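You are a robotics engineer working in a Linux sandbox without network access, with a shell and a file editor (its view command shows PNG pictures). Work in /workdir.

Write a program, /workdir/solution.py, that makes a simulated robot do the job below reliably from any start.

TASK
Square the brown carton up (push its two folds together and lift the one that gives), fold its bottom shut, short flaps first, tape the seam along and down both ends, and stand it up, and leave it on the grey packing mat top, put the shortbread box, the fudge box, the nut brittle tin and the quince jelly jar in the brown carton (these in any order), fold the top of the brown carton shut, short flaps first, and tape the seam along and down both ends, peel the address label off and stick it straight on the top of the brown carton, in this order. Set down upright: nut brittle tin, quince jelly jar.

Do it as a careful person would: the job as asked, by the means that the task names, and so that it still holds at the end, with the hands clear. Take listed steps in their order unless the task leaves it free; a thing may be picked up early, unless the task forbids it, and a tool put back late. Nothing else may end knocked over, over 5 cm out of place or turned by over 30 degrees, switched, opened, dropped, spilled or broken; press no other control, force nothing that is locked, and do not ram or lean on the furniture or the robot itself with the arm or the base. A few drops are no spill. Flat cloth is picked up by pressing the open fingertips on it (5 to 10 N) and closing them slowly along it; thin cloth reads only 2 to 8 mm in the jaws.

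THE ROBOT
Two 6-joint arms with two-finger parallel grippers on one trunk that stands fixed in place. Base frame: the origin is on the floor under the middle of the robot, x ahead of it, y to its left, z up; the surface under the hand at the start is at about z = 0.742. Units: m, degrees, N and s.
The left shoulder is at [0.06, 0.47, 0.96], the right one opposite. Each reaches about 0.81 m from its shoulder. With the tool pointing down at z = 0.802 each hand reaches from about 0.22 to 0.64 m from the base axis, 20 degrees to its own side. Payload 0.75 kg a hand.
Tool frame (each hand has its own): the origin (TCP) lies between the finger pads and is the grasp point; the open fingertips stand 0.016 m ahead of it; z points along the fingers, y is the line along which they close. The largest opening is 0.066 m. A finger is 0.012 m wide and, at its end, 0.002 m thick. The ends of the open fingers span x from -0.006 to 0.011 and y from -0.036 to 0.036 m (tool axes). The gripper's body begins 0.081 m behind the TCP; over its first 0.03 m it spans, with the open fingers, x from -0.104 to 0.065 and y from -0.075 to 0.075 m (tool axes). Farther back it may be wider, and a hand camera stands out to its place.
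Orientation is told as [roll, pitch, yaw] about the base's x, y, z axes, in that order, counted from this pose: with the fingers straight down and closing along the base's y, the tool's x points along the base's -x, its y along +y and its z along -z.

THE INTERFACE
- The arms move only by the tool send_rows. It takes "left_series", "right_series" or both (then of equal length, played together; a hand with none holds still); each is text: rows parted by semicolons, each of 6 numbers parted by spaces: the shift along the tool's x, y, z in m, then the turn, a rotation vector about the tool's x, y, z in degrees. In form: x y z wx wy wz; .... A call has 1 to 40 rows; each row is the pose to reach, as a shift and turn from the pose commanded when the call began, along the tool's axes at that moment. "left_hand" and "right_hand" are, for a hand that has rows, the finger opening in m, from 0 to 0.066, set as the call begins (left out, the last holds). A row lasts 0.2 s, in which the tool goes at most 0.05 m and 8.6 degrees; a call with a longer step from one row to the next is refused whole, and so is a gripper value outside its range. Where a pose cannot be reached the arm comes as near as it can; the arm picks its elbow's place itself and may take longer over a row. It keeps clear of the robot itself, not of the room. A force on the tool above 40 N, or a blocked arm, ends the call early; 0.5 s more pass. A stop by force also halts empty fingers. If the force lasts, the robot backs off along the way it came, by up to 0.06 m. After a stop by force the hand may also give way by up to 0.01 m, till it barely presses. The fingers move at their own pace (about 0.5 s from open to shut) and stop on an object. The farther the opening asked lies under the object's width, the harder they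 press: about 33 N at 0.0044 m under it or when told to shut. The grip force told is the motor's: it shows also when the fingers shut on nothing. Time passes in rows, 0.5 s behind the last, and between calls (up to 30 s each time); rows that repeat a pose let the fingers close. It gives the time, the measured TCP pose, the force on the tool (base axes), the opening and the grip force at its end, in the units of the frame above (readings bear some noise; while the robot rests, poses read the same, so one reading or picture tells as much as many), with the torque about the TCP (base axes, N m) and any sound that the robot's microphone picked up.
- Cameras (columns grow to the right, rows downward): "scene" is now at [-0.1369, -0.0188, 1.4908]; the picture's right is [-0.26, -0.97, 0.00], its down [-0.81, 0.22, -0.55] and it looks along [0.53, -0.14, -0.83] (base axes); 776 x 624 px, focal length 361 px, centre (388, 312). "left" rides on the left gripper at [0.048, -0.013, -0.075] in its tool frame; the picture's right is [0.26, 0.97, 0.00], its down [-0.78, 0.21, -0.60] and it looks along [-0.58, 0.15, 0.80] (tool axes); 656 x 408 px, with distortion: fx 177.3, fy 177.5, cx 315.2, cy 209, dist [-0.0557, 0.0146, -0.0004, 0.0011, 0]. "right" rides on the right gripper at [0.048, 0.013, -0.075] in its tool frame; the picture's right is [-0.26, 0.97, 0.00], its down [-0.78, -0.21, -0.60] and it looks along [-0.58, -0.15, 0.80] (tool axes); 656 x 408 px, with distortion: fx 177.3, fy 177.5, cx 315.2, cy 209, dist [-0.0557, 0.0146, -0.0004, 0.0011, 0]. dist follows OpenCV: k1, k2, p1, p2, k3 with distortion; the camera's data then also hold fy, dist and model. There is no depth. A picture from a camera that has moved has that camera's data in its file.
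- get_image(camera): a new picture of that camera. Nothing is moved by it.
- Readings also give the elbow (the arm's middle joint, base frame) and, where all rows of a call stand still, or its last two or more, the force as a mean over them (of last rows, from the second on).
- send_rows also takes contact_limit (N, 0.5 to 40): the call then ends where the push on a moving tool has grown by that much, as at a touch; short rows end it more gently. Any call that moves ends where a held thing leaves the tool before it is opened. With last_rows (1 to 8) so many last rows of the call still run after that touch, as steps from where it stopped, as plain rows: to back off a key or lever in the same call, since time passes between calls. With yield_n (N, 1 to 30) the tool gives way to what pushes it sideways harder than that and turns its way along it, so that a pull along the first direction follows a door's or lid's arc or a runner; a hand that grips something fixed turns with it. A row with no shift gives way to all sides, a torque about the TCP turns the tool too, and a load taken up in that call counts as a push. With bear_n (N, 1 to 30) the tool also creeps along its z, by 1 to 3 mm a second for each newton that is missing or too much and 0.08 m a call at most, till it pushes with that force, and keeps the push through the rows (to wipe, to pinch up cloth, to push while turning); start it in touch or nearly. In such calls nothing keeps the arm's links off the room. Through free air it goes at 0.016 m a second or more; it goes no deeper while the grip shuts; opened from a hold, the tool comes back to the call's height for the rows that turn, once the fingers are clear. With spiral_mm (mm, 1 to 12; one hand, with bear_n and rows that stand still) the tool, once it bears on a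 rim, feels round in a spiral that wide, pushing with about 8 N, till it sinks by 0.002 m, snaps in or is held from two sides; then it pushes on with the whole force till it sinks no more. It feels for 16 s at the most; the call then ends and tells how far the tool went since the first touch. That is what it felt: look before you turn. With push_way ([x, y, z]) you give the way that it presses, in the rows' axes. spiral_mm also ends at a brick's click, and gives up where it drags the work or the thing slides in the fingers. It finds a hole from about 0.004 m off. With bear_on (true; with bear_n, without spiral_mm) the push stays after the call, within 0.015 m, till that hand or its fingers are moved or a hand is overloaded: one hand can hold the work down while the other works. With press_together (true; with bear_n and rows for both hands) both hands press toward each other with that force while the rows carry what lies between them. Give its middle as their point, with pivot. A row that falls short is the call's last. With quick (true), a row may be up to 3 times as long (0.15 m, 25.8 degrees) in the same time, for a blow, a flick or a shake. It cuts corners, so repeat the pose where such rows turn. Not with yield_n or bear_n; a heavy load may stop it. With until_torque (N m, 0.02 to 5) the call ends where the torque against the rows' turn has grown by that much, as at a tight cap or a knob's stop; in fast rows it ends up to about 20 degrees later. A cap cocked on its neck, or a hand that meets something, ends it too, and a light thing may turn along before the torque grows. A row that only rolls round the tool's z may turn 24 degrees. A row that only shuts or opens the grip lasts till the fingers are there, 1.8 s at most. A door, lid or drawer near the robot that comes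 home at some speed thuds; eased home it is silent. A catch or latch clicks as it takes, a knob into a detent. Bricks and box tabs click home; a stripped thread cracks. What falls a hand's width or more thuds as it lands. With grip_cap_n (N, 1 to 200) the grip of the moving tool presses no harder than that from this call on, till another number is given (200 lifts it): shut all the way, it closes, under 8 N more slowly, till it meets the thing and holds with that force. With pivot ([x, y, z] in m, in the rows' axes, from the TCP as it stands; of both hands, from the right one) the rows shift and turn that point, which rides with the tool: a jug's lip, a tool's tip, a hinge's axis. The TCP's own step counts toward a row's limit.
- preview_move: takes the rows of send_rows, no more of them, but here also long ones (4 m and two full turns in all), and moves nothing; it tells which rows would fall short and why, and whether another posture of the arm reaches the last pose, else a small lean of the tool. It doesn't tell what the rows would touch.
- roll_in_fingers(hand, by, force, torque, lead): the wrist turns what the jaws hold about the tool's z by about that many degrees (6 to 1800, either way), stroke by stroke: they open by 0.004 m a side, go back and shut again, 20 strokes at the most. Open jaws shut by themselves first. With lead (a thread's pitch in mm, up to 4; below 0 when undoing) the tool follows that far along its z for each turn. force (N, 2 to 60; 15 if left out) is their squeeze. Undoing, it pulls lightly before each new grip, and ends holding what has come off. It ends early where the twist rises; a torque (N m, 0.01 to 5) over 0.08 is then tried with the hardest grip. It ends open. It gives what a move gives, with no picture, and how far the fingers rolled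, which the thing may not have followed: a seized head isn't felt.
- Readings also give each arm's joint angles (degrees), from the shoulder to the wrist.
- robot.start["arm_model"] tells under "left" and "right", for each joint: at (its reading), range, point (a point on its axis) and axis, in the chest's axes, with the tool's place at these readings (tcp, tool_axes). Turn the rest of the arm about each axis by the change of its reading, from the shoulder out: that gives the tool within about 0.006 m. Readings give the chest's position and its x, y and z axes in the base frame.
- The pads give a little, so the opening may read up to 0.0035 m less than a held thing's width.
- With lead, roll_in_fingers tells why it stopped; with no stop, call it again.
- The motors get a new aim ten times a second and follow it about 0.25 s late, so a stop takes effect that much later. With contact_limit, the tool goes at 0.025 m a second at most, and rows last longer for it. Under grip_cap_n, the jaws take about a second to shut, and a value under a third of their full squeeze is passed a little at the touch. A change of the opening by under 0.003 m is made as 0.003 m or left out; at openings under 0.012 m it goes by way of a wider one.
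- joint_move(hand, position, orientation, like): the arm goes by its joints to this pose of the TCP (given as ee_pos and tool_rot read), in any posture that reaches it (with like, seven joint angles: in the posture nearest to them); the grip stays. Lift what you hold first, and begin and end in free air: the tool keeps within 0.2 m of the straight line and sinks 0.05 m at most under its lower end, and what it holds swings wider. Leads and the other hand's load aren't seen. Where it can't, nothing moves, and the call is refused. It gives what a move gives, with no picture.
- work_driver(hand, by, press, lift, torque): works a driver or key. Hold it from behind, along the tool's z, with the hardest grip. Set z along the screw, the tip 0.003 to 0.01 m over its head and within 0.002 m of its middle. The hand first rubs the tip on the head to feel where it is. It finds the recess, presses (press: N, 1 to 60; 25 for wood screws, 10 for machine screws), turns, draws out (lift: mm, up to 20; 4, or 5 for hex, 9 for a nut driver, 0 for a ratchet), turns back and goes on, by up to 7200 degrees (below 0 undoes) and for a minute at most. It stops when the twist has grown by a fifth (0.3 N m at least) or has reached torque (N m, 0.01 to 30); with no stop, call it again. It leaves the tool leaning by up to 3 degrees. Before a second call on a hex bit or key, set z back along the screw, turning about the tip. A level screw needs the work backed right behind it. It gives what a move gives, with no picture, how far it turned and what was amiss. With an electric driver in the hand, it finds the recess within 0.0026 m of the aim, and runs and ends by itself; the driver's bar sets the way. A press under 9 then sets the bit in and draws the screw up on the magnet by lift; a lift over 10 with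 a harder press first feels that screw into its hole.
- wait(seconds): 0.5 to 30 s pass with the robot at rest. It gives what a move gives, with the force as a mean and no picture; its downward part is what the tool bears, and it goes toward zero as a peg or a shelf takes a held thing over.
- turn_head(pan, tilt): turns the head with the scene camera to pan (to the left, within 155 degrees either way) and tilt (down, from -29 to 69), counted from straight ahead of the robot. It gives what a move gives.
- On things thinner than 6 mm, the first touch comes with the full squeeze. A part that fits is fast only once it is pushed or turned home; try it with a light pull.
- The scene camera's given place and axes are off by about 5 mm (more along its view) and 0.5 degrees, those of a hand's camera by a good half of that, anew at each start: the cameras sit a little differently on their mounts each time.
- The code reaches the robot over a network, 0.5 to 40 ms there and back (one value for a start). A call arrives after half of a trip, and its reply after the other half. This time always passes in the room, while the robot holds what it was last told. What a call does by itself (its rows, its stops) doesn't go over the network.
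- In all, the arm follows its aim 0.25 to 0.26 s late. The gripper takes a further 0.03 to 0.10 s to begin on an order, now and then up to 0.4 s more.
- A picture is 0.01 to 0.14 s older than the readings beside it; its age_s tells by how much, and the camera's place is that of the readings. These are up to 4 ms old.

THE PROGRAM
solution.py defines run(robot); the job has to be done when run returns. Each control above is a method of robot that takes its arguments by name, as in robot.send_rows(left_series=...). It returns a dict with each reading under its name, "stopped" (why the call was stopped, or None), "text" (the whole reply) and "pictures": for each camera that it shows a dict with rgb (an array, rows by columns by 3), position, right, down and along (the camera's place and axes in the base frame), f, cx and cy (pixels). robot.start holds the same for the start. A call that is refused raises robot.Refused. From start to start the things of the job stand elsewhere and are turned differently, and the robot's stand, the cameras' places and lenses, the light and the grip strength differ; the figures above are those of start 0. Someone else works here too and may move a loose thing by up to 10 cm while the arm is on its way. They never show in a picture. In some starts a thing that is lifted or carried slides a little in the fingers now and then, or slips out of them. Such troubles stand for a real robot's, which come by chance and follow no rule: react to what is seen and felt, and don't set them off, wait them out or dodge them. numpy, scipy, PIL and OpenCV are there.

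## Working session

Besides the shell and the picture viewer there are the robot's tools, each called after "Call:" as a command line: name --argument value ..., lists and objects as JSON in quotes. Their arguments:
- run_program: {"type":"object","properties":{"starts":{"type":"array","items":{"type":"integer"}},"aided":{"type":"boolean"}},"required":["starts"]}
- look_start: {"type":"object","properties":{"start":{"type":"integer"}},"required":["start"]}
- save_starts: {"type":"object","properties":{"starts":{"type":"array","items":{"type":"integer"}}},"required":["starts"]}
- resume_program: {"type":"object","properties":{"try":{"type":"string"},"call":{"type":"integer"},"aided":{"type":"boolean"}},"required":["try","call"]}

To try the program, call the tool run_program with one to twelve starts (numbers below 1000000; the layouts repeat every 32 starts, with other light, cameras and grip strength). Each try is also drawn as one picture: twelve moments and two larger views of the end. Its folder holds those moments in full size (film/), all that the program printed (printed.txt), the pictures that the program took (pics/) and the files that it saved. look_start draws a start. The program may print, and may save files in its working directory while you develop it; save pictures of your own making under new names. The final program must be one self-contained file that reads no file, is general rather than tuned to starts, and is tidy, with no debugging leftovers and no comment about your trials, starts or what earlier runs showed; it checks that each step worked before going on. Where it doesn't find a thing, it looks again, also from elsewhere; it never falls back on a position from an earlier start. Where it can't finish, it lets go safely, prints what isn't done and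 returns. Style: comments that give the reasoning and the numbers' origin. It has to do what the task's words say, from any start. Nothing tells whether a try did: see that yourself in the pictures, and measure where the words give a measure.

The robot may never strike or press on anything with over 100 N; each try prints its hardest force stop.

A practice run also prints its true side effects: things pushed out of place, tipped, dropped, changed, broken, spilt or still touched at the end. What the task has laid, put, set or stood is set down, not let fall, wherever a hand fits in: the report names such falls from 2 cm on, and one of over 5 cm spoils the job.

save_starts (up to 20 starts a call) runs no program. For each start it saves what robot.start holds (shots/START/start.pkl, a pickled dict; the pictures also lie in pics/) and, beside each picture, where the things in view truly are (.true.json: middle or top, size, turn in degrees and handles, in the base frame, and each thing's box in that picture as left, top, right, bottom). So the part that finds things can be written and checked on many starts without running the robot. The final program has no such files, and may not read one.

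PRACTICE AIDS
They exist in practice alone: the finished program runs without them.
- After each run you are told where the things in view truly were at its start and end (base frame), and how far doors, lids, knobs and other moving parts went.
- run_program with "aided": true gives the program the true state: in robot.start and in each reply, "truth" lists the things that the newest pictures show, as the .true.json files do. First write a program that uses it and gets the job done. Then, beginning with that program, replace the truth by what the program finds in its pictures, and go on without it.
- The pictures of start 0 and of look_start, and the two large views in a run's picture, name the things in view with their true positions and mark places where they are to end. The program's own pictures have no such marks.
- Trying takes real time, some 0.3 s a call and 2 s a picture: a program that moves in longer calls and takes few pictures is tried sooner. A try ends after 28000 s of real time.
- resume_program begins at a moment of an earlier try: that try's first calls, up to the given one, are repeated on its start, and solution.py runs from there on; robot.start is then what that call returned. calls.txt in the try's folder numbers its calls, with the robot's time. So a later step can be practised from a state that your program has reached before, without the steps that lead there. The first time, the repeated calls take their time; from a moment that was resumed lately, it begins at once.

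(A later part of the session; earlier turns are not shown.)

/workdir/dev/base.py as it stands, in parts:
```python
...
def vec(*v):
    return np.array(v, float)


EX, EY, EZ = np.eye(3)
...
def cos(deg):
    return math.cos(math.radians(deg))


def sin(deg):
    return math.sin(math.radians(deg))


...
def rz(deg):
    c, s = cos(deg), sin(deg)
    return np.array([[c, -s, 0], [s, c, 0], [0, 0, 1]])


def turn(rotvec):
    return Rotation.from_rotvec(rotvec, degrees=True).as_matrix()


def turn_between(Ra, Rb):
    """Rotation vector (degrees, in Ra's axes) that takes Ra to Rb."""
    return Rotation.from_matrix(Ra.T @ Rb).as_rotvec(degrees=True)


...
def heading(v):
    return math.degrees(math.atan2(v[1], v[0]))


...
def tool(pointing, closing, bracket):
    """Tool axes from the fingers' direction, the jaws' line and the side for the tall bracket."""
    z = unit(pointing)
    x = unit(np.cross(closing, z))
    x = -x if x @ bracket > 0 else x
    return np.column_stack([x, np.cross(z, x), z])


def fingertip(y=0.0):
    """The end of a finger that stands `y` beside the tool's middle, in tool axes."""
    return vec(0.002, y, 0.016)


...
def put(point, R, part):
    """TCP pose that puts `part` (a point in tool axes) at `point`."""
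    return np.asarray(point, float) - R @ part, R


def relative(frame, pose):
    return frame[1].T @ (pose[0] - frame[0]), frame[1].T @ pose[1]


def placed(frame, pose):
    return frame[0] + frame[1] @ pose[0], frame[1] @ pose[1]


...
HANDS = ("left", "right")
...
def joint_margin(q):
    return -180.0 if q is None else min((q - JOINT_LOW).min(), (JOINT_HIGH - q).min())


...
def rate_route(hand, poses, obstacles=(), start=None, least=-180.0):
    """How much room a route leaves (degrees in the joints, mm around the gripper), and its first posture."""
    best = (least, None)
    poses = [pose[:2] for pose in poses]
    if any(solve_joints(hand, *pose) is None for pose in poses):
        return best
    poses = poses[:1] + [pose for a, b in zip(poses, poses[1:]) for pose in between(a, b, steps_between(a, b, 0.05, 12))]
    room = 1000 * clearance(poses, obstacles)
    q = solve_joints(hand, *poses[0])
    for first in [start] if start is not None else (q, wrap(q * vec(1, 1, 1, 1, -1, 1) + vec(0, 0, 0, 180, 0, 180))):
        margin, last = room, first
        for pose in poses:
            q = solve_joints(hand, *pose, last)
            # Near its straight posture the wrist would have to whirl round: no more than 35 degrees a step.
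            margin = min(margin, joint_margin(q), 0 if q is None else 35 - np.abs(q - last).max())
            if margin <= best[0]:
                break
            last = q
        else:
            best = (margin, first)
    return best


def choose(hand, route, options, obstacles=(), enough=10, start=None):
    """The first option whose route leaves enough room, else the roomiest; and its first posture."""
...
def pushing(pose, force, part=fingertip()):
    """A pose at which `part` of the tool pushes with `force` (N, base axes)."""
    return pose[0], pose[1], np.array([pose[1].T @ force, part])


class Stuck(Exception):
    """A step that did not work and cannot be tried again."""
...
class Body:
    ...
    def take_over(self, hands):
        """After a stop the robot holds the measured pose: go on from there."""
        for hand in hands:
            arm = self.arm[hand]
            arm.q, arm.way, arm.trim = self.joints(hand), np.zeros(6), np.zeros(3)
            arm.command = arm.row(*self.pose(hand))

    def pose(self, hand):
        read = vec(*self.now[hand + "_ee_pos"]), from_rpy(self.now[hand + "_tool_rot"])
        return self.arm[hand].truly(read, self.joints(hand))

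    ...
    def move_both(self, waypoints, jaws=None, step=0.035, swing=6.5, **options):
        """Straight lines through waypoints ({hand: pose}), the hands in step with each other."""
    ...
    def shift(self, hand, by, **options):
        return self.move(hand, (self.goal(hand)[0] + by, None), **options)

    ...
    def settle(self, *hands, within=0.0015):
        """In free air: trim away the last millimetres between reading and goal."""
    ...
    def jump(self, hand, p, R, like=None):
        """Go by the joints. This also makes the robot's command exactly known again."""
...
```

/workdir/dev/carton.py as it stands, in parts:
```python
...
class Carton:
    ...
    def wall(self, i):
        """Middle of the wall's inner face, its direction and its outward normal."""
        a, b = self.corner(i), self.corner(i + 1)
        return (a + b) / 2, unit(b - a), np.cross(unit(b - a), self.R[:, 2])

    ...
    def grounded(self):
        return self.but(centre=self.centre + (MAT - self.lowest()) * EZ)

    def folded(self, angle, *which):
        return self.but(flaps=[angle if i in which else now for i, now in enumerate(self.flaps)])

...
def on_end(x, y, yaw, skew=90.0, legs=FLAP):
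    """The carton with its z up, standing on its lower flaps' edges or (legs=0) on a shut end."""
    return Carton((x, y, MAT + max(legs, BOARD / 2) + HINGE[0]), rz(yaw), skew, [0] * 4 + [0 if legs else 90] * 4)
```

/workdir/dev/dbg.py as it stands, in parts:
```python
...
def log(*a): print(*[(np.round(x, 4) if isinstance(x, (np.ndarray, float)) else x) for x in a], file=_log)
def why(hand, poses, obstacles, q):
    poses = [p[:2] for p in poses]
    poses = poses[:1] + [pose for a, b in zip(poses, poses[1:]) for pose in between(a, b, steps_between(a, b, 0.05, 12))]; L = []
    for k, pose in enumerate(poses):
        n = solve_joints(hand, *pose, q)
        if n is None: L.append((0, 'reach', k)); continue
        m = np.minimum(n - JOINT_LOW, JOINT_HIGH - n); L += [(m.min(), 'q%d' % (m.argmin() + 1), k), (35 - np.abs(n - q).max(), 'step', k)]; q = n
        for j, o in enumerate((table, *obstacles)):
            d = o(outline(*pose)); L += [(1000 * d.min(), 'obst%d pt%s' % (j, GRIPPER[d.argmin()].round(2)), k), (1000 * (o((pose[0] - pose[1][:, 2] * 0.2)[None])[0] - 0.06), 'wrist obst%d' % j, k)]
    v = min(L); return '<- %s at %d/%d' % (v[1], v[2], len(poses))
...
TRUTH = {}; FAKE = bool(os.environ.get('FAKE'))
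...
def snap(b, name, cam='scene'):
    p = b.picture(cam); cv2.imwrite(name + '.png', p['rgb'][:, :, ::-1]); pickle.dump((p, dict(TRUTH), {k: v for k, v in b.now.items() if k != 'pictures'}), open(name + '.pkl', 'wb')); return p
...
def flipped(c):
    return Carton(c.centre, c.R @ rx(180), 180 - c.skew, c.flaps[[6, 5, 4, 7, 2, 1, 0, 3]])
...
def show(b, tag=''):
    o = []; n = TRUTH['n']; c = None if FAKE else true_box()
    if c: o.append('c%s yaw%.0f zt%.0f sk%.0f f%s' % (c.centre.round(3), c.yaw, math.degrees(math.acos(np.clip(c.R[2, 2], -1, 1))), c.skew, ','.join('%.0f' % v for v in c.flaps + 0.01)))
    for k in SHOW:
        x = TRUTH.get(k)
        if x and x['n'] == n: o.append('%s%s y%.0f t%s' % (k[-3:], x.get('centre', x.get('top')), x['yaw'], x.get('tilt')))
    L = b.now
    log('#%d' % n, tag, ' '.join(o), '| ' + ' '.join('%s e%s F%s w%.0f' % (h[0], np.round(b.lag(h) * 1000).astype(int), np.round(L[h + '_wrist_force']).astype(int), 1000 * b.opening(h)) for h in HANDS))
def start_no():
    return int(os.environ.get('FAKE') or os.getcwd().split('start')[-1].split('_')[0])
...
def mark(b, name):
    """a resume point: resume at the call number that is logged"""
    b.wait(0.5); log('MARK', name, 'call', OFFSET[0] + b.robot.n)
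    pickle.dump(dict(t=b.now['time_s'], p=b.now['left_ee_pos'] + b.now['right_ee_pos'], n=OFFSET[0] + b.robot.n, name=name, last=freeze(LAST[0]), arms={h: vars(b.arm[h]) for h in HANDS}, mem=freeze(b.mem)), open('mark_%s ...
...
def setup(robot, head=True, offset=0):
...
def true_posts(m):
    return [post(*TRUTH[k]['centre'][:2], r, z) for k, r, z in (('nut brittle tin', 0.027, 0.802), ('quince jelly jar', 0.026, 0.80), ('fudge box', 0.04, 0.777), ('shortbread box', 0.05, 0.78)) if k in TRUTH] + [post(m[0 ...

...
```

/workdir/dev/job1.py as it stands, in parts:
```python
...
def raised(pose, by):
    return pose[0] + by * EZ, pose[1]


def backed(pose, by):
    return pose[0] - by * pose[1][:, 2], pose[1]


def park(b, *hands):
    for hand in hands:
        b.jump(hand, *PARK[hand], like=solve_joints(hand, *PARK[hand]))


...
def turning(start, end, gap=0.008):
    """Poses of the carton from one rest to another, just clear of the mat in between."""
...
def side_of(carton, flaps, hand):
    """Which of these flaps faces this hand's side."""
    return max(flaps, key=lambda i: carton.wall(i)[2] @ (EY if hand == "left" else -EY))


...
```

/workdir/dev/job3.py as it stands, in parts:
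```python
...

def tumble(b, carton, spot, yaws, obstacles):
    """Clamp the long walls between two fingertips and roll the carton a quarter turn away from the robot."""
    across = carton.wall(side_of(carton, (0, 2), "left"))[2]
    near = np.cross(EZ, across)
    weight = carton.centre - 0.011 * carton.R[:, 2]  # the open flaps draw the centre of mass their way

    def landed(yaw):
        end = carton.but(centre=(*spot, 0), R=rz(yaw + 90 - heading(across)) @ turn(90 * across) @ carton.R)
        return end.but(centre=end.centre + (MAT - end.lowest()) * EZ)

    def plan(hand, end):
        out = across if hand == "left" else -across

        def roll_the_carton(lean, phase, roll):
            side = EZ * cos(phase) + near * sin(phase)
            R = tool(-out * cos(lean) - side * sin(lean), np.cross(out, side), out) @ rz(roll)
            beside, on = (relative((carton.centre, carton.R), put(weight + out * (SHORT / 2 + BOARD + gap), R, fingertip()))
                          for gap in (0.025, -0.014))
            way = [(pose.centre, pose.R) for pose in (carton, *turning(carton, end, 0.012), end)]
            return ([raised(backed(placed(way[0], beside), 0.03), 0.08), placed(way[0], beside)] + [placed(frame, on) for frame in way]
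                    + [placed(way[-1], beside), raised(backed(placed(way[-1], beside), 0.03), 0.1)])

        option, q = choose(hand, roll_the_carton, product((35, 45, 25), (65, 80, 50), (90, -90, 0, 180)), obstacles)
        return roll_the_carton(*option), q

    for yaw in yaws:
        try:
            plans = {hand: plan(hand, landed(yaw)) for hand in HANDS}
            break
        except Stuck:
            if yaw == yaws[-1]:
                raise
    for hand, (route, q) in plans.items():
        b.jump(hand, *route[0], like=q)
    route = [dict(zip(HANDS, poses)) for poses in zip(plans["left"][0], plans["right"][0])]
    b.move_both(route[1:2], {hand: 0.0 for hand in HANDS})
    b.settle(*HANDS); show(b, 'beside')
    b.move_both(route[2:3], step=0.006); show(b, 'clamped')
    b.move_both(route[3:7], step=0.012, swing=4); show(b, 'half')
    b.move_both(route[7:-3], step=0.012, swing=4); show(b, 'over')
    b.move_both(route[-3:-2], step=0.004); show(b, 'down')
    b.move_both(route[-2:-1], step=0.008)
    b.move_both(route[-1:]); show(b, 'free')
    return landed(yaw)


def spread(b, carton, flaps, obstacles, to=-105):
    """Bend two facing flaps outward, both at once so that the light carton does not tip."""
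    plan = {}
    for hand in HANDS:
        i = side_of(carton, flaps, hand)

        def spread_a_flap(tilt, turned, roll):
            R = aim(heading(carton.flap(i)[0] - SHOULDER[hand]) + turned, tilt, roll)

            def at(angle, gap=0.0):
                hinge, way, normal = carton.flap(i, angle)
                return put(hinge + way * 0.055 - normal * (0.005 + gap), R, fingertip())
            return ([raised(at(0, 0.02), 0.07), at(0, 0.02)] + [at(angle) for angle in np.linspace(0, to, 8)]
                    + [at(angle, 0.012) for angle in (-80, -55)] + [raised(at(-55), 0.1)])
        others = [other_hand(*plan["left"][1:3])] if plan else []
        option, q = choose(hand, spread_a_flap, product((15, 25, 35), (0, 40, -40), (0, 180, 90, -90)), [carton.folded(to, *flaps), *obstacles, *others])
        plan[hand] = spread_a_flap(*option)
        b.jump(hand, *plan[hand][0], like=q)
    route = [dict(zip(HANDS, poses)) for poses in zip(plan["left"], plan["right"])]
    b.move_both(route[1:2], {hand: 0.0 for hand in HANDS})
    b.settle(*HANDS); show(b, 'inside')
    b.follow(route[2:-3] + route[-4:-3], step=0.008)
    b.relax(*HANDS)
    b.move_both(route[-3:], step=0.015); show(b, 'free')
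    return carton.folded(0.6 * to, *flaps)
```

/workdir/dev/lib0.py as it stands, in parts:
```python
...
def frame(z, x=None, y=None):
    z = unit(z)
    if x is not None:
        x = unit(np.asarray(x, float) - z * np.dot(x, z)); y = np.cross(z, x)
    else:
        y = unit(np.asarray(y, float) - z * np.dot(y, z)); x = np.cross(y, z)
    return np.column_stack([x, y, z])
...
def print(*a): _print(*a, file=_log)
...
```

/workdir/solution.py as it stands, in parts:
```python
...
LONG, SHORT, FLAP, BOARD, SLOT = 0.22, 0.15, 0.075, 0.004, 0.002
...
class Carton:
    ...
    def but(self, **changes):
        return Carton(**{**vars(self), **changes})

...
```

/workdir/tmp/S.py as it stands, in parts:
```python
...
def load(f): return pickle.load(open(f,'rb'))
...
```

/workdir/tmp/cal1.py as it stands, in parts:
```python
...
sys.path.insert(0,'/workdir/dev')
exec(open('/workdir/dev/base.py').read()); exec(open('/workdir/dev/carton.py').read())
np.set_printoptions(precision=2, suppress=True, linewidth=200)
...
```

```bash
cd /workdir; cat dev/see.py tmp/S.py tmp/s1.py
```

```text
# ---------------------------------------------------------------- pictures

def blur(image, sigma):
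    return cv2.GaussianBlur(image, (0, 0), sigma)


def sample(image, pixels):
    """Values between the pixels; 0 beyond the picture."""
    where = np.float32(pixels).reshape(-1, 1, 2)
    parts = [cv2.remap(image, where[i:i + 30000], None, cv2.INTER_LINEAR) for i in range(0, len(where), 30000)]
    return np.concatenate(parts).reshape(pixels.shape[:-1] + image.shape[2:])


def climb(score, start, steps, finest):
    """Pattern search for the highest score; the steps halve down to `finest` of their first size."""
    best, at, size = score(start), vec(*start), 1.0
    while size >= finest:
        before = best
        for step in np.diag(steps)[np.nonzero(steps)] * size:
            for way in (step, -step):
                tried = best
                while (value := score(at + way)) > best:
                    best, at = value, at + way
                if best > tried:
                    break
        if best == before:
            size /= 2
    return best, at


class View:
    """A picture freed of its lens's distortion, with its camera's pose."""

    def __init__(self, picture):
        self.focal, self.middle = vec(picture["f"], picture.get("fy", picture["f"])), vec(picture["cx"], picture["cy"]) - 0.5
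        axes = np.column_stack([picture["right"], picture["down"], picture["along"]])
        self.pose = self.told = vec(*picture["position"]), Rotation.from_matrix(axes).as_matrix()
        rgb = picture["rgb"]
        if picture.get("dist") is not None:
            rgb = cv2.undistort(rgb, np.vstack([np.column_stack([np.diag(self.focal), self.middle]), EZ]), vec(*picture["dist"]))
        self.rgb = np.float32(rgb)
        self.free = np.ones(rgb.shape[:2], np.float32)  # 0 where the robot is in the way

    def project(self, points, pose=None):
        p, R = pose or self.pose
        local = (points - p) @ R
        return self.middle + self.focal * local[..., :2] / np.maximum(local[..., 2:], 0.005)

    def onto(self, pixels, height):
        """Where the rays of these pixels meet a level plane."""
        rays = np.insert((pixels - self.middle) / self.focal, 2, 1.0, axis=-1) @ self.pose[1].T
        return self.pose[0] + rays * (height - self.pose[0][2]) / np.minimum(rays[..., 2:], -0.01)

    def normals(self, points, along, pose=None):
        """Pixels of points on lines, and the lines' right-hand normals in the picture."""
        pixels = self.project(points, pose)
        run = self.project(points + 0.001 * along, pose) - pixels
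        return pixels, run[..., ::-1] * (-1, 1) / (np.linalg.norm(run, axis=-1, keepdims=True) + 1e-9)

    def hide(self, solids, margin):
        """Mark what lies behind these convex solids."""
        covered = np.zeros(self.free.shape, np.uint8)
        for points in solids:
            cv2.fillConvexPoly(covered, cv2.convexHull(np.int32(self.project(points).clip(-9999, 9999))), 1)
        self.free[cv2.dilate(covered, np.ones((2 * margin + 1,) * 2, np.uint8)) > 0] = 0


class Stencil:
    """Evidence for a thing (-1 to 1 for each pixel) in a window around `point`, at twice the picture's size."""

    def __init__(self, view, evidence, point, radius):
        self.view = view
        half = int(radius * view.focal[0] / np.linalg.norm(point - view.pose[0]) * 2)
        self.origin = view.project(point) - half / 2
        grid = np.float32(self.origin + np.dstack(np.meshgrid(np.arange(2 * half), np.arange(2 * half))) / 2)
        self.evidence = cv2.remap(np.float32(evidence * view.free), grid, None, cv2.INTER_LINEAR)

    def mask(self, solids):
        mask = np.zeros(self.evidence.shape, np.uint8)
        for points in solids:
            hull = cv2.convexHull(np.float32((self.view.project(points) - self.origin) * 2))
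            cv2.fillConvexPoly(mask, np.int32(hull * 16), 1, cv2.LINE_8, 4)
        return mask

    def cover(self, solids):
        """The evidence inside the outline of these convex solids, in pixels."""
        mask = self.mask(solids)
        return cv2.mean(self.evidence, mask)[0] * cv2.countNonZero(mask) / 4

    def match(self, solids):
        """How well outline and evidence agree: their overlap as a share of their union."""
        inside = self.mask(solids) > 0
        seen, refuted = self.evidence > 0.2, self.evidence < -0.2
        return (inside & seen).sum() / max(1, seen.sum() + (inside & refuted).sum())


def finger_solids(pose, opening):
    """Both fingers as wedges, cut off ahead of the hand's camera, and grown by 2 mm."""
    wedge = np.array([(x, y, z) for z, xs, ys in ((0.018, (-0.008, 0.013), (-0.002, 0.006)), (-0.06, (-0.026, 0.048), (-0.002, 0.034)))
                      for x in xs for y in ys]) + (0, opening / 2, 0)
    return [pose[0] + (wedge * (1, side, 1)) @ pose[1].T for side in (1, -1)]


def arm_solids(hand, pose, q, opening):
    """Fingers, rail, camera with bracket, wrist and forearm, each roughly convex."""
    elbow, wrist = links(hand, q)[:2]
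    root, parts = pose[0] - 0.11 * pose[1][:, 2], outline(*pose)
    rail = np.vstack([parts[:28], pose[0] + CUBE * (0.03, 0.065, 0.01) @ pose[1].T - 0.068 * pose[1][:, 2]])
    return (finger_solids(pose, opening) + [rail, np.vstack([parts[28:], parts[28:] - 0.03 * pose[1][:, 2]])]
            + [np.vstack([a + 0.035 * CUBE, b + 0.03 * CUBE]) for a, b in ((wrist, root), (wrist, elbow))])


# ---------------------------------------------------------------- the mat as a yardstick
# The joints read up to 3 degrees off, which puts a fingertip 2 cm from where it is read. But these
# errors stay the same for a whole job, so pictures of the mat's edges from a few postures give them away.

MAT_HALF = vec(0.15, 0.21)


def mat_edges(x, y, yaw):
    """Points along the mat's edges, anticlockwise, and the edges' directions."""
    corners = np.array([(-1, -1), (1, -1), (1, 1), (-1, 1), (-1, -1)]) * MAT_HALF
    points = np.vstack([np.linspace(a, b, 32)[1:-1] for a, b in zip(corners, corners[1:])])
    along = np.repeat([EX, EY, -EX, -EY], 30, axis=0)
    return vec(x, y, MAT) + np.insert(points, 2, 0.0, axis=1) @ rz(yaw).T, along @ rz(yaw).T


def warmth(view, sigma):
    """Log of red over blue: wood and card are 0.75 warmer than the mat in any light."""
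    smooth = np.log(blur(view.rgb, sigma) + 8)
    return smooth[..., 0] - smooth[..., 2]


def edge_score(view, warm, pixels, normals):
    rise = sample(warm, pixels + 3 * normals) - sample(warm, pixels - 3 * normals)
    return (rise.clip(-0.1, 0.5) * sample(view.free, pixels + 3 * normals) * sample(view.free, pixels - 3 * normals)).sum(axis=-1)


def trace_mat(view, edges, pose, reach):
    """Which edge points are seen, and the pixel and normal of each, within `reach` of where they are expected."""
    pixels, normals = view.normals(*edges, pose)
    offsets = np.arange(-reach - 2, reach + 2.1, 0.5)
    line = pixels[:, None] + offsets[:, None] * normals[:, None]
    level, warm, free = (sample(image, line) for image in (blur(view.rgb[..., 0] - view.rgb[..., 2], 0.7), warmth(view, 0.7), view.free))
    rise = (level[:, 6:-2] - level[:, 2:-6]) * (warm[:, 8:] - warm[:, :-8] > 0.25) * (free[:, 8:] * free[:, :-8] > 0.99)
    peak = (rise * np.exp(-(offsets[4:-4] / reach) ** 2 / 2)).argmax(axis=1).clip(1, rise.shape[1] - 2)
    before, top, after = (rise[np.arange(len(peak)), peak + i] for i in (-1, 0, 1))
    seen = (before > 0) & (after > 0) & (top >= before) & (top > after)
    offset = offsets[4 + peak] + 0.25 * (after - before) / np.maximum(2 * top - before - after, 1e-6)
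    return np.nonzero(seen)[0], (pixels + offset[:, None] * normals)[seen], normals[seen]


def misfit(view, points, pose, trace):
    return ((view.project(points[trace[0]], pose) - trace[1]) * trace[2]).sum(axis=1)


def register(view, edges):
    """Trace the mat's edges in a view whose pose may be off by 8 degrees; None if they are not clear."""
    warm = warmth(view, 2.5)
    turns = [vec(0, 0, 0, *w) for w in product(range(-8, 9, 2), range(-8, 9, 2), range(-6, 7, 3))]
    by = max(turns, key=lambda by: edge_score(view, warm, *view.normals(*edges, nudged(view.pose, by))) - 0.2 * np.linalg.norm(by))
    for reach in (9, 6, 4, 3):
        trace = trace_mat(view, edges, nudged(view.pose, by), reach)
        if len(trace[0]) < 25:
            return None
        fit = least_squares(lambda by: np.r_[misfit(view, edges[0], nudged(view.pose, by), trace), by[:3] / 0.02, by[3:] / 6],
                            by, loss="cauchy", f_scale=reach / 6, x_scale=[0.003] * 3 + [1] * 3)
        by = fit.x
    good = np.abs(fit.fun[:-6]) < 0.7
    plausible = np.linalg.norm(by[:3]) < 0.04 and np.linalg.norm(by[3:]) < 10
    return [part[good] for part in trace] if plausible and good.sum() >= 25 else None


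def find_mat(view):
    """The mat's middle and turn, from a search over all of the table that both arms reach."""
    warm = warmth(view, 2.0)
    shifts = np.array([(x, y, 0) for x in np.arange(0.3, 0.66, 0.008) for y in np.arange(-0.45, 0.2, 0.008)])
    found = []
    for yaw in (-8, -4, 0, 4, 8):
        points, along = mat_edges(0, 0, yaw)
        scores = edge_score(view, warm, *view.normals(points + shifts[:, None], along))
        found.append((scores.max(), *shifts[scores.argmax(), :2], yaw))
    return climb(lambda at: edge_score(view, warm, *view.normals(*mat_edges(*at))), max(found)[1:], (0.004, 0.004, 2), 0.1)[1]


def adjust(mat, scene, shots):
    """Fit the mat's place, the scene camera's error and each arm's errors to all traces at once.

    `scene` is (view, trace) and `shots` lists (hand, joints, view, trace). Each arm has its nine
    errors and six for its camera's mount. The spreads are those given for this robot.
    """
    arm_spread = [1.5] * 6 + [0.003] * 3 + [0.003] * 3 + [0.3] * 3
    spread = vec(0.05, 0.05, 5, 0.005, 0.005, 0.008, 0.5, 0.5, 0.5, *arm_spread, *arm_spread)
    arms = {hand: Arm(hand) for hand in HANDS}

    def misfits(x):
        points, errors = mat_edges(*mat + x[:3])[0], dict(zip(HANDS, x[9:].reshape(2, 15)))
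        for hand in HANDS:
            arms[hand].error = errors[hand][:9]
        return [misfit(scene[0], points, nudged(scene[0].told, x[3:9]), scene[1])] + [
            misfit(view, points, nudged(arms[hand].truly(view.told, q), errors[hand][9:]), trace) for hand, q, view, trace in shots]

    while True:
        # Neighbouring edge points err alike, so they count as good to 0.6 pixels though they scatter by 0.15.
        x = spread * least_squares(lambda u: np.r_[np.concatenate(misfits(u * spread)) / 0.6, u], np.zeros(len(spread)), method="lm").x
        errors = [np.sqrt(np.mean(part ** 2)) for part in misfits(x)[1:]]
        note("adjust", np.round(errors, 2))
        if not shots or max(errors) < 0.6:
            return mat + x[:3], x[3:9], dict(zip(HANDS, x[9:].reshape(2, 15))), shots
        shots = [shot for shot, error in zip(shots, errors) if error < max(errors)]
import sys, pickle, glob, json, time
for f in ('base','carton','see'): exec(open('/workdir/dev/%s.py'%f).read())
np.set_printoptions(precision=2, suppress=True, linewidth=200)
def note(*a): pass
def load(f): return pickle.load(open(f,'rb'))
def shot(n):
    S=load(f'/workdir/shots/{n}/start.pkl'); f=glob.glob(f'/workdir/shots/{n}/pics/*scene*.true.json')[0]
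    return S,{t['name']:t for t in json.load(open(f))['things']}
def read_pose(now,h): return vec(*now[h+'_ee_pos']),from_rpy(now[h+'_tool_rot'])
def joints(now,h): return np.delete(now[h+'_joint angles'],2)
def scene_view(pic,now):
    v=View(pic)
    for h in HANDS: v.hide(arm_solids(h,read_pose(now,h),joints(now,h),now[h+'_opening']),2)
    return v
exec(open('/workdir/tmp/S.py').read())
E=[]; t=time.time()
for n in range(32):
    S,T=shot(n); v=scene_view(S['pictures']['scene'],S); m=find_mat(v); tr=register(v,mat_edges(*m)); E.append((*(1000*(m[:2]-T['grey packing mat top']['top'][:2])),m[2],len(tr[0]) if tr else 0))
    if n==9: cv2.imwrite('/workdir/tmp/a.png',(v.rgb*(0.5+0.5*v.free[...,None]))[...,::-1])
E=np.array(E); print(np.abs(E).max(0),E.min(0),(time.time()-t)/32)
for run in sorted(glob.glob('/workdir/runs/043_*')):
    pic,T,now=load(run+'/scene.pkl'); v=scene_view(pic,now); m=find_mat(v); sc=(v,register(v,mat_edges(*m))); shots=[]
    for h in HANDS:
        for f in sorted(glob.glob(run+'/%s??.pkl'%h)):
            pic,_,now=load(f); w=View(pic); w.hide(finger_solids(read_pose(now,h),0.066),3); w.free[-30:]=0; tr=register(w,mat_edges(*m))
            if tr: shots.append((h,joints(now,h),w,tr))
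    cv2.imwrite('/workdir/tmp/b.png',(w.rgb*(0.5+0.5*w.free[...,None]))[...,::-1])
    for sub in (shots,shots[::3],shots[1::3],shots[2::3]):
        t=time.time(); mat,cam,err,kept=adjust(m,sc,sub); print(run[-7:],len(sub),len(kept),'%.1fs'%(time.time()-t),(mat[:2]-T['grey packing mat top']['top'][:2])*1000,mat[2].round(2),*[np.r_[e[:6],e[6:9]*1000].round(1) for e in err.values()])
        if sub is shots: pickle.dump((mat,cam,err),open(run+'/cal.pkl','wb'))
```

```bash
cd /workdir; cat >> dev/dbg.py <<'EOF'

def inject(b):
    """calibration of an earlier run, shifted to the true frame"""
    if FAKE: return
    mat, cam, err = pickle.load(open('/workdir/runs/043_start%d/cal.pkl' % (start_no() % 32), 'rb'))
    off = np.r_[mat[:2] - TRUTH['grey packing mat top']['top'][:2], 0]
    for h in HANDS:
        if not b.arm[h].error.any():
            b.arm[h].error = err[h][:9] - np.r_[np.zeros(6), off]; b.take_over([h])
EOF
python3 - <<'EOF'
import re
s=open('/workdir/dev/job3.py').read()
a=s.index('def tumble'); z=s.index('def spread')
new='''def tumble(b, carton, spot, yaws, obstacles):
    """Clamp the long walls between both hands' fingertips and roll the carton a quarter turn away from the robot."""
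    across = carton.wall(side_of(carton, (0, 2), "left"))[2]
    near = np.cross(EZ, across)
    weight = carton.centre - 0.011 * carton.R[:, 2] * np.sign(carton.flaps[0] - carton.flaps[4])  # the open flaps draw the centre of mass their way

    def landed(yaw):
        return carton.but(centre=(*spot, 0), R=rz(yaw + 90 - heading(across)) @ turn(90 * across) @ carton.R).grounded()

    def plan(hand, end):
        out = across if hand == "left" else -across

        def roll_the_carton(roll, lean, phase):
            side = EZ * cos(phase) + near * sin(phase)
            R = tool(-out * cos(lean) - side * sin(lean), np.cross(out, side), out) @ rz(roll)
            beside, on = (relative((carton.centre, carton.R), put(weight + out * (SHORT / 2 + BOARD + gap), R, fingertip()))
                          for gap in (0.02, 0.002))
            way = [(pose.centre, pose.R) for pose in (carton, *turning(carton, end, 0.012), end)]
            return ([raised(backed(placed(way[0], beside), 0.03), 0.08), placed(way[0], beside)]
                    + [pushing(placed(frame, on), -CLAMP * frame[1] @ carton.R.T @ out) for frame in way]
                    + [placed(way[-1], beside), raised(backed(placed(way[-1], beside), 0.03), 0.1)])

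        option, q = choose(hand, roll_the_carton, product((0, 180, 90, -90), (35, 45, 25), (65, 80, 50)), obstacles)
        return roll_the_carton(*option), q, 0.04 if option[0] % 180 == 0 else 0.0

    for yaw in yaws:
        try:
            plans = {hand: plan(hand, landed(yaw)) for hand in HANDS}
            break
        except Stuck:
            if yaw == yaws[-1]:
                raise
    for hand, (route, q, _) in plans.items():
        b.jump(hand, *route[0], like=q)
    route = [dict(zip(HANDS, poses)) for poses in zip(plans["left"][0], plans["right"][0])]
    b.move_both(route[1:2], {hand: plans[hand][2] for hand in HANDS})
    b.settle(*HANDS); show(b, 'beside')
    b.move_both([{hand: pose[:2] for hand, pose in route[2].items()}], step=0.006); show(b, 'touch')
    b.move_both(route[2:3], step=0.006); show(b, 'clamped')
    b.move_both(route[3:7], step=0.012, swing=4); show(b, 'half')
    b.move_both(route[7:-3], step=0.012, swing=4); show(b, 'over')
    b.move_both(route[-3:-2], step=0.004); show(b, 'down')
    b.move_both(route[-2:-1], step=0.008)
    b.move_both(route[-1:]); show(b, 'free')
    return landed(yaw)


CLAMP = 5.0


'''
open('/workdir/dev/job3.py','w').write(s[:a]+new+s[z:])
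EOF
cat > dev/e18.py <<'EOF'


look = true_carton
def run(robot):
    b = setup(robot, False, 341); m = (0.46, -0.16); posts = true_posts(m); inject(b)
    if not FAKE: b.shift('right', vec(-0.06, -0.06, 0.06))
    park(b, *HANDS)
    try:
        c = look(b, on_end(0.424, -0.152, -33, 89).folded(90, 0, 1, 2, 3)); show(b, 'H'); b.mem['c'] = c; mark(b, 'H')
        e = tumble(b, c, (0.44, -0.12), (-20, -10, 0), posts); park(b, *HANDS); snap(b, 'I1'); c = look(b, e); show(b, 'I1'); b.mem['c'] = c; mark(b, 'I1')
        if np.linalg.norm(turn_between(c.R, e.R)) > 25: raise Stuck('I1')
        e = tumble(b, c, (0.44, -0.12), (-20, -10, 0), posts); park(b, *HANDS); snap(b, 'I2'); c = look(b, flipped(e)); show(b, 'I2'); b.mem['c'] = c; mark(b, 'I2')
        if c.R[2, 2] < 0.9 or c.flaps[0] > 45: raise Stuck('I2')
        c = spread(b, c, (1, 3), posts); park(b, *HANDS); snap(b, 'J1'); c = look(b, c); show(b, 'J1')
        c = spread(b, c, (0, 2), posts); park(b, *HANDS); snap(b, 'J2'); c = look(b, c); show(b, 'J2'); b.mem['c'] = c; mark(b, 'J')
    except Stuck as e: log('STUCK', e)
EOF
./mk job1 job2 job3 e18; time python3 dev/fake.py 4; cat tmp/fake/log.txt | grep -v '^#' | cut -c1-200
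```

```text
fake 4 ok: calls 61 time 90
MARK H call 346
l roll_the_carton room 5 (0, 35, 80) [ 35  46  78 107  56 -29] <- q2 at 13/18
r roll_the_carton room 16 (0, 45, 65) [  64   -5  153 -117   55 -101] 
MARK I1 call 360
l roll_the_carton room -5 (180, 25, 80) [ 33  39  94 -66 -60 -39] <- q2 at 13/18
l roll_the_carton room 8 (180, 35, 80) [ 37  34 102 -52 -52 -48] 
r roll_the_carton room 15 (180, 25, 65) [ 27   2 155 -24 -58 -58] 
MARK I2 call 374
l spread_a_flap room 18 (25, 0, 0) [63 46 36  1 73 -2] 
r spread_a_flap room 16 (25, 40, 0) [ 29  31  63  19  68 -49] 
l spread_a_flap room 27 (35, 0, 0) [55 41 49 -1 55  2] 
r spread_a_flap room 14 (15, 0, 90) [39 13 88 -1 64 92] 
MARK J call 407
real	0m1.649s
user	0m1.502s
sys	0m0.103s
```

Call:
resume_program --try "038_start4" --call 341 --aided true

```text
start 4: the program crashed; ended at 420 s after 1 calls; force stops 0; side effects: none; picture: runs/044_start4/film.png
truly, at the start (base frame, m): grey packing mat top top [0.46, -0.16, 0.741], turned -90.0 degrees; shortbread box middle [0.419, 0.221, 0.76], turned -85.0 degrees; brown carton inside top [0.415, -0.085, 0.82], turned -90.0 degrees; fudge box middle [0.31, 0.113, 0.758], turned 94.0 degrees; nut brittle tin middle [0.491, 0.116, 0.771], turned -117.0 degrees; quince jelly jar middle [0.486, 0.243, 0.769], turned -96.0 degrees; address label middle [0.58, 0.15, 0.815], turned -90.0 degrees; brown carton left bottom flap middle [0.375, -0.05, 0.75], turned to 0.0 degrees (shut 90.0, open 0.0); brown carton front bottom flap middle [0.371, -0.085, 0.743], turned to 0.0 degrees (shut 90.0, open 0.0); brown carton back bottom flap middle [0.371, -0.235, 0.752], turned to 0.0 degrees (shut 90.0, open 0.0); brown carton left wall middle [0.46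, -0.05, 0.75], turned to 2.0 degrees (shut 90.0, open 0.0); brown carton back wall middle [0.46, -0.235, 0.752], turned to 178.0 degrees (shut 90.0, open 0.0); label feeder middle [0.606, 0.15, 0.777], turned -90.0 degrees; brown carton left top flap middle [0.545, -0.05, 0.75], turned to 0.0 degrees (shut 90.0, open 0.0); brown carton front top flap middle [0.549, -0.085, 0.743], turned to 0.0 degrees (shut 90.0, open 0.0)
truly, at the end (base frame, m): brown carton middle [0.38, -0.215, 0.868], turned -33.0 degrees; shortbread box middle [0.419, 0.221, 0.76], turned -85.0 degrees; brown carton inside top [0.422, -0.151, 0.913], turned -33.0 degrees; fudge box middle [0.31, 0.113, 0.758], turned 94.0 degrees; nut brittle tin middle [0.491, 0.116, 0.771], turned -117.0 degrees; quince jelly jar middle [0.486, 0.243, 0.769], turned -96.0 degrees; address label middle [0.58, 0.15, 0.815], turned -90.0 degrees; brown carton right wall middle [0.517, -0.213, 0.868], turned to 88.9 degrees (shut 90.0, open 0.0); brown carton right bottom flap middle [0.486, -0.192, 0.905], turned to 104.0 degrees (shut 90.0, open 0.0); brown carton right top flap middle [0.517, -0.213, 0.783], turned to 0.3 degrees (shut 90.0, open 0.0); brown carton front bottom flap middle [0.401, -0.183, 0.918], turned to 90.6 degrees (shut 90.0, open 0.0); brown carton back bottom flap middle [0.446, -0.12, 0.918], turned to 91.0 degrees (shut 90.0, open 0.0); red tape gun middle [0.485, -0.47, 0.769], turned 25.0 degrees; carton leaflet middle [0.789, -0.18, 0.873], turned -90.0 degrees; brown carton back wall middle [0.467, -0.088, 0.868], turned to 91.1 degrees (shut 90.0, open 0.0); brown carton front top flap middle [0.381, -0.215, 0.779], turned to 1.0 degrees (shut 90.0, open 0.0)
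truly, parts that move: brown carton left bottom flap turns from 90 (shut) to 0 (open) degrees: 0 at the start, 0 to 0 on the way, 0 at the end; brown carton front bottom flap turns from 90 (shut) to 0 (open) degrees: 0 at the start, 0 to 90.6 on the way, 90.6 at the end; brown carton back bottom flap turns from 90 (shut) to 0 (open) degrees: 0 at the start, 0 to 91 on the way, 91 at the end; brown carton left wall turns from 90 (shut) to 0 (open) degrees: 2 at the start, 2 to 2 on the way, 2 at the end; brown carton back wall turns from 90 (shut) to 0 (open) degrees: 178 at the start, 91.1 to 178 on the way, 91.1 at the end; brown carton left top flap turns from 90 (shut) to 0 (open) degrees: 0 at the start, 0 to 0 on the way, 0 at the end; brown carton front top flap turns from 90 (shut) to 0 (open) degrees: 0 at the start, 0 to 1 on the way, 1 at the end; brown carton right wall turns from 90 (shut) to 0 (open) degrees: 88.9 at the start, 88.9 to 88.9 on the way, 88.9 at the end
Traceback (most recent call last):
  File "solution.py", line 1174, in run
    b = setup(robot, False, 341); m = (0.46, -0.16); posts = true_posts(m); inject(b)
                                                                            ~~~~~~^^^
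  File "solution.py", line 746, in inject
    off = np.r_[mat[:2] - TRUTH['grey packing mat top']['top'][:2], 0]
                          ~~~~~^^^^^^^^^^^^^^^^^^^^^^^^
KeyError: 'grey packing mat top'
```

```bash
cd /workdir; ./lg 70 210
```

```text
== runs/044_start4
```

```bash
cd /workdir; python3 - <<'EOF'
s=open('dev/dbg.py').read()
s=s.replace("TRUTH['grey packing mat top']['top'][:2], 0]\n    for h","true_mat()[:2], 0]\n    for h")
s+='''
def true_mat():
    import json
    return vec(*[t for f in glob.glob('/workdir/shots/%d/pics/*scene*.true.json' % (start_no() % 32)) for t in json.load(open(f))['things'] if t['name'] == 'grey packing mat top'][0]['top'])
'''
open('dev/dbg.py','w').write(s)
EOF
./mk job1 job2 job3 e18; python3 -c "
import os; os.environ['FAKE']='4'; os.chdir('tmp/fake'); import runpy; print(runpy.run_path('/workdir/solution.py')['true_mat']())"
```

```text
[ 0.46  -0.16   0.741]
```

Call:
resume_program --try "038_start4" --call 341 --aided true

```text
start 4: the program ran to its end; ended at 435 s after 12 calls; force stops 0; side effects: parcel is still touched; parcel back is still touched; picture: runs/045_start4/film.png
truly, at the start (base frame, m): grey packing mat top top [0.46, -0.16, 0.741], turned -90.0 degrees; shortbread box middle [0.419, 0.221, 0.76], turned -85.0 degrees; brown carton inside top [0.415, -0.085, 0.82], turned -90.0 degrees; fudge box middle [0.31, 0.113, 0.758], turned 94.0 degrees; nut brittle tin middle [0.491, 0.116, 0.771], turned -117.0 degrees; quince jelly jar middle [0.486, 0.243, 0.769], turned -96.0 degrees; address label middle [0.58, 0.15, 0.815], turned -90.0 degrees; brown carton left bottom flap middle [0.375, -0.05, 0.75], turned to 0.0 degrees (shut 90.0, open 0.0); brown carton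 front bottom flap middle [0.371, -0.085, 0.743], turned to 0.0 degrees (shut 90.0, open 0.0); brown carton back bottom flap middle [0.371, -0.235, 0.752], turned to 0.0 degrees (shut 90.0, open 0.0); brown carton left wall middle [0.46, -0.05, 0.75], turned to 2.0 degrees (shut 90.0, open 0.0); brown carton back wall middle [0.46, -0.235, 0.752], turned to 178.0 degrees (shut 90.0, open 0.0); label feeder middle [0.606, 0.15, 0.777], turned -90.0 degrees; brown carton left top flap middle [0.545, -0.05, 0.75], turned to 0.0 degrees (shut 90.0, open 0.0); brown carton front top flap middle [0.549, -0.085, 0.743], turned to 0.0 degrees (shut 90.0, open 0.0)
truly, at the end (base frame, m): brown carton middle [0.385, -0.214, 0.868], turned -33.0 degrees; shortbread box middle [0.419, 0.221, 0.76], turned -85.0 degrees; brown carton inside top [0.427, -0.15, 0.913], turned -33.0 degrees; fudge box middle [0.31, 0.113, 0.758], turned 94.0 degrees; nut brittle tin middle [0.491, 0.116, 0.771], turned -117.0 degrees; quince jelly jar middle [0.486, 0.243, 0.769], turned -96.0 degrees; address label middle [0.58, 0.15, 0.815], turned -90.0 degrees; brown carton back wall middle [0.471, -0.087, 0.868], turned to 91.1 degrees (shut 90.0, open 0.0); brown carton front bottom flap middle [0.406, -0.182, 0.918], turned to 90.6 degrees (shut 90.0, open 0.0); brown carton back bottom flap middle [0.45, -0.119, 0.918], turned to 91.0 degrees (shut 90.0, open 0.0); brown carton back top flap middle [0.471, -0.088, 0.779], turned to 1.1 degrees (shut 90.0, open 0.0); brown carton front top flap middle [0.385, -0.214, 0.779], turned to 0.9 degrees (shut 90.0, open 0.0); brown carton left bottom flap middle [0.365, -0.11, 0.907], turned to 102.2 degrees (shut 90.0, open 0.0); brown carton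 left wall middle [0.335, -0.089, 0.868], turned to 88.9 degrees (shut 90.0, open 0.0); brown carton left top flap middle [0.335, -0.089, 0.783], turned to -0.0 degrees (shut 90.0, open 0.0); label feeder middle [0.606, 0.15, 0.777], turned -90.0 degrees
truly, parts that move: brown carton left bottom flap turns from 90 (shut) to 0 (open) degrees: 0 at the start, 0 to 102.3 on the way, 102.2 at the end; brown carton front bottom flap turns from 90 (shut) to 0 (open) degrees: 0 at the start, 0 to 90.6 on the way, 90.6 at the end; brown carton back bottom flap turns from 90 (shut) to 0 (open) degrees: 0 at the start, 0 to 91 on the way, 91 at the end; brown carton left wall turns from 90 (shut) to 0 (open) degrees: 2 at the start, 2 to 88.9 on the way, 88.9 at the end; brown carton back wall turns from 90 (shut) to 0 (open) degrees: 178 at the start, 91.1 to 178 on the way, 91.1 at the end; brown carton left top flap turns from 90 (shut) to 0 (open) degrees: 0 at the start, 0 to 0 on the way, -0 at the end; brown carton front top flap turns from 90 (shut) to 0 (open) degrees: 0 at the start, 0 to 1 on the way, 0.9 at the end; brown carton right wall turns from 90 (shut) to 0 (open) degrees: 88.9 at the start, 88.9 to 88.9 on the way, 88.9 at the end
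```

```bash
cd /workdir; ./lg 70 210
```

```text
== runs/045_start4
#5 H c[.423 -.151 .868] yaw-33 zt0 sk89 f91,104,91,102,1,0,0,0 | l e[1 0 -6] F[3 0 1] w0 r e[1 1 -3] F[5 1 2] w45
MARK H call 347
l roll_the_carton room 5 (0, 35, 80) [35 46 77 107 57 -28] <- q2 at 13/18
r roll_the_carton room 15 (0, 45, 50) [58 -14 151 -109 36 -106] 
#10 beside c[.424 -.152 .868] yaw-33 zt0 sk89 f91,104,91,102,1,0,2,0 | l e[0 0 0] F[-5 5 3] w40 r e[0 0 0] F[1 1 1] w40
#11 touch c[.425 -.151 .868] yaw-34 zt0 sk89 f91,104,91,102,1,0,2,0 | l e[4 2 0] F[-3 5 3] w40 r e[1 -2 -1] F[-4 -4 1] w40
#12 clamped c[.428 -.151 .868] yaw-33 zt0 sk89 f91,104,91,102,1,0,1,0 | l e[6 3 0] F[-2 10 3] w40 r e[1 0 -3] F[-6 -7 2] w40
STUCK the right hand cannot reach [.374 -.219 .92] [37. -5. 139. -175. 1. -35.]
```

```bash
cd /workdir; python3 - <<'EOF'
s=open('dev/base.py').read()
s=s.replace("""            # Near its straight posture the wrist would have to whirl round: no more than 35 degrees a step.
            margin = min(margin, joint_margin(q), 0 if q is None else 35 - np.abs(q - last).max())
""","""            # Near its straight posture the wrist would have to whirl round: no more than 35 degrees a step.
            margin = min(margin, joint_margin(q))
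            if q is not None:
                margin = min(margin, 35 - np.abs(q - last).max(), abs(q[4]) - 4 if q[4] * last[4] > 0 else -2.5)
""")
open('dev/base.py','w').write(s)
s=open('dev/dbg.py').read()
s=s.replace("(35 - np.abs(n - q).max(), 'step', k)]","(35 - np.abs(n - q).max(), 'step', k), (abs(n[4]) - 4 if n[4] * q[4] > 0 else -2.5, 'singular', k)]")
open('dev/dbg.py','w').write(s)
s=open('dev/e18.py').read()
s=s.replace("""    if not FAKE: b.shift('right', vec(-0.06, -0.06, 0.06))
    park(b, *HANDS)
""","").replace("; b.mem['c'] = c; mark(b, 'H')","")
s=s.replace("""        c = look(b, on_end""","""        if FAKE: park(b, *HANDS)
        c = look(b, on_end""")
open('dev/e18.py','w').write(s)
EOF
./mk job1 job2 job3 e18; time python3 dev/fake.py 4; cat tmp/fake/log.txt | grep -v '^#' | cut -c1-200
```

```text
fake 4 ok: calls 60 time 90
l roll_the_carton room 5 (0, 35, 80) [ 35  46  78 107  56 -29] <- q2 at 13/18
r roll_the_carton room 9 (180, 25, 50) [ 37 -10 161   0 -45 -53] 
MARK I1 call 359
l roll_the_carton room -5 (180, 25, 80) [ 33  39  94 -66 -60 -39] <- q2 at 13/18
l roll_the_carton room 8 (180, 35, 80) [ 37  34 102 -52 -52 -48] 
r roll_the_carton room 15 (180, 25, 65) [ 27   2 155 -24 -58 -58] 
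MARK I2 call 373
l spread_a_flap room 18 (25, 0, 0) [63 46 36  1 73 -2] 
r spread_a_flap room 16 (25, 40, 0) [ 29  31  63  19  68 -49] 
l spread_a_flap room 21 (35, 0, 0) [55 41 49 -1 55  2] 
r spread_a_flap room 14 (15, 0, 90) [39 13 88 -1 64 92] 
MARK J call 406
real	0m1.617s
user	0m1.499s
sys	0m0.148s
```

Call:
resume_program --try "045_start4" --call 347 --aided true

```text
start 4: the program ran to its end; ended at 453 s after 18 calls; force stops 0; side effects: none; picture: runs/046_start4/film.png
truly, at the start (base frame, m): grey packing mat top top [0.46, -0.16, 0.741], turned -90.0 degrees; shortbread box middle [0.419, 0.221, 0.76], turned -85.0 degrees; brown carton inside top [0.415, -0.085, 0.82], turned -90.0 degrees; fudge box middle [0.31, 0.113, 0.758], turned 94.0 degrees; nut brittle tin middle [0.491, 0.116, 0.771], turned -117.0 degrees; quince jelly jar middle [0.486, 0.243, 0.769], turned -96.0 degrees; address label middle [0.58, 0.15, 0.815], turned -90.0 degrees; brown carton left bottom flap middle [0.375, -0.05, 0.75], turned to 0.0 degrees (shut 90.0, open 0.0); brown carton front bottom flap middle [0.371, -0.085, 0.743], turned to 0.0 degrees (shut 90.0, open 0.0); brown carton back bottom flap middle [0.371, -0.235, 0.752], turned to 0.0 degrees (shut 90.0, open 0.0); brown carton left wall middle [0.46, -0.05, 0.75], turned to 2.0 degrees (shut 90.0, open 0.0); brown carton back wall middle [0.46, -0.235, 0.752], turned to 178.0 degrees (shut 90.0, open 0.0); label feeder middle [0.606, 0.15, 0.777], turned -90.0 degrees; brown carton left top flap middle [0.545, -0.05, 0.75], turned to 0.0 degrees (shut 90.0, open 0.0); brown carton front top flap middle [0.549, -0.085, 0.743], turned to 0.0 degrees (shut 90.0, open 0.0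)
truly, at the end (base frame, m): brown carton middle [0.321, -0.163, 0.868], turned -21.0 degrees; shortbread box middle [0.419, 0.221, 0.76], turned -85.0 degrees; brown carton inside top [0.348, -0.091, 0.913], turned -21.0 degrees; fudge box middle [0.31, 0.113, 0.758], turned 94.0 degrees; nut brittle tin middle [0.491, 0.116, 0.771], turned -117.0 degrees; quince jelly jar middle [0.486, 0.243, 0.769], turned -96.0 degrees; address label middle [0.58, 0.15, 0.815], turned -90.0 degrees; brown carton front bottom flap middle [0.335, -0.127, 0.918], turned to 90.5 degrees (shut 90.0, open 0.0); brown carton right bottom flap middle [0.42, -0.117, 0.906], turned to 104.0 degrees (shut 90.0, open 0.0); red tape gun middle [0.485, -0.47, 0.769], turned 25.0 degrees; brown carton front top flap middle [0.321, -0.163, 0.779], turned to -0.2 degrees (shut 90.0, open 0.0); brown carton left bottom flap middle [0.28, -0.066, 0.907], turned to 101.3 degrees (shut 90.0, open 0.0); brown carton back bottom flap middle [0.365, -0.056, 0.918], turned to 90.9 degrees (shut 90.0, open 0.0); brown carton back wall middle [0.379, -0.02, 0.868], turned to 91.3 degrees (shut 90.0, open 0.0); brown carton left wall middle [0.245, -0.052, 0.868], turned to 88.7 degrees (shut 90.0, open 0.0); brown carton right top flap middle [0.454, -0.131, 0.783], turned to 0.7 degrees (shut 90.0, open 0.0)
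truly, parts that move: brown carton left bottom flap turns from 90 (shut) to 0 (open) degrees: 0 at the start, 0 to 102.3 on the way, 101.3 at the end; brown carton front bottom flap turns from 90 (shut) to 0 (open) degrees: 0 at the start, 0 to 90.6 on the way, 90.5 at the end; brown carton back bottom flap turns from 90 (shut) to 0 (open) degrees: 0 at the start, 0 to 91 on the way, 90.9 at the end; brown carton left wall turns from 90 (shut) to 0 (open) degrees: 2 at the start, 2 to 88.9 on the way, 88.7 at the end; brown carton back wall turns from 90 (shut) to 0 (open) degrees: 178 at the start, 91.1 to 178 on the way, 91.3 at the end; brown carton left top flap turns from 90 (shut) to 0 (open) degrees: 0 at the start, 0 to 0 on the way, -0 at the end; brown carton front top flap turns from 90 (shut) to 0 (open) degrees: 0 at the start, -0.7 to 1 on the way, -0.2 at the end; brown carton right wall turns from 90 (shut) to 0 (open) degrees: 88.9 at the start, 88.7 to 88.9 on the way, 88.7 at the end
```

```bash
cd /workdir; ./lg 70 210
```

```text
== runs/046_start4
resumed /workdir/runs/045_start4/mark_H.pkl
#2 H c[.423 -.151 .868] yaw-33 zt0 sk89 f91,104,91,102,1,0,0,0 | l e[1 0 -5] F[2 -2 2] w0 r e[1 1 -4] F[4 1 2] w45
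l roll_the_carton room 5 (0, 35, 80) [35 46 77 107 57 -28] <- q2 at 13/18
r roll_the_carton room 9 (180, 25, 50) [38 -10 161 2 -45 -54] 
#6 beside c[.424 -.152 .868] yaw-33 zt0 sk89 f91,104,91,102,1,0,2,0 | l e[0 -1 0] F[-5 3 3] w40 r e[1 0 0] F[1 1 2] w40
#7 touch c[.424 -.152 .868] yaw-33 zt0 sk89 f91,104,91,102,1,0,1,0 | l e[2 1 0] F[-5 5 3] w40 r e[1 -1 -1] F[-4 -3 4] w40
#8 clamped c[.424 -.152 .868] yaw-34 zt0 sk89 f91,104,91,102,1,0,1,0 | l e[3 1 1] F[-2 9 3] w40 r e[1 -1 -2] F[-4 -6 3] w40
#9 half c[.345 -.095 .869] yaw-28 zt1 sk89 f91,104,91,101,1,1,1,0 | l e[2 1 1] F[3 4 -4] w40 r e[-1 0 0] F[-7 -6 1] w40
#10 over c[.351 -.089 .868] yaw-20 zt0 sk89 f91,104,91,101,-1,1,1,0 | l e[3 0 3] F[-8 11 1] w40 r e[3 -2 0] F[-6 -5 2] w40
#11 down c[.351 -.089 .868] yaw-20 zt0 sk89 f91,104,91,101,-1,1,1,0 | l e[2 1 1] F[2 4 1] w40 r e[5 -2 1] F[-4 -6 3] w40
#13 free c[.35 -.091 .868] yaw-21 zt0 sk89 f91,104,91,101,-0,1,1,0 | l e[1 -1 0] F[-8 5 -1] w40 r e[-1 0 0] F[-1 0 -4] w40
#17 I1 c[.35 -.091 .868] yaw-21 zt0 sk89 f91,104,91,101,-0,1,1,0 | l e[0 -1 -6] F[3 -2 2] w40 r e[-1 0 -9] F[0 1 -3] w40
MARK I1 call 365
STUCK I1
```

```bash
cd /workdir; ls runs/046_start4 runs/046_start4/film; tail -22 runs/046_start4/calls.txt | cut -c1-150
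```

```text
runs/046_start4:
I1.pkl
I1.png
calls.txt
film
film.png
log.txt
mark_I1.pkl
pics
printed.txt
solution.py
state.pkl

runs/046_start4/film:
00_420s.png
01_425s.png
02_425s.png
03_425s.png
04_425s.png
05_448s.png
06_448s.png
07_452s.png
08_452s.png
09_452s.png
10_452s.png
11_453s.png
344 422.3 s joint_move
345 424.0 s joint_move
346 424.0 s get_image
347 425.1 s wait
348 425.1 s get_image
349 425.1 s get_image
350 428.1 s joint_move
351 431.3 s joint_move
352 432.4 s send_rows
353 433.1 s send_rows
354 434.4 s send_rows
355 435.6 s send_rows
356 438.5 s send_rows
357 442.0 s send_rows
358 443.3 s send_rows
359 444.4 s send_rows
360 445.9 s send_rows
361 448.2 s joint_move
362 452.0 s joint_move
363 452.0 s get_image
364 452.0 s get_image
365 453.0 s wait
```

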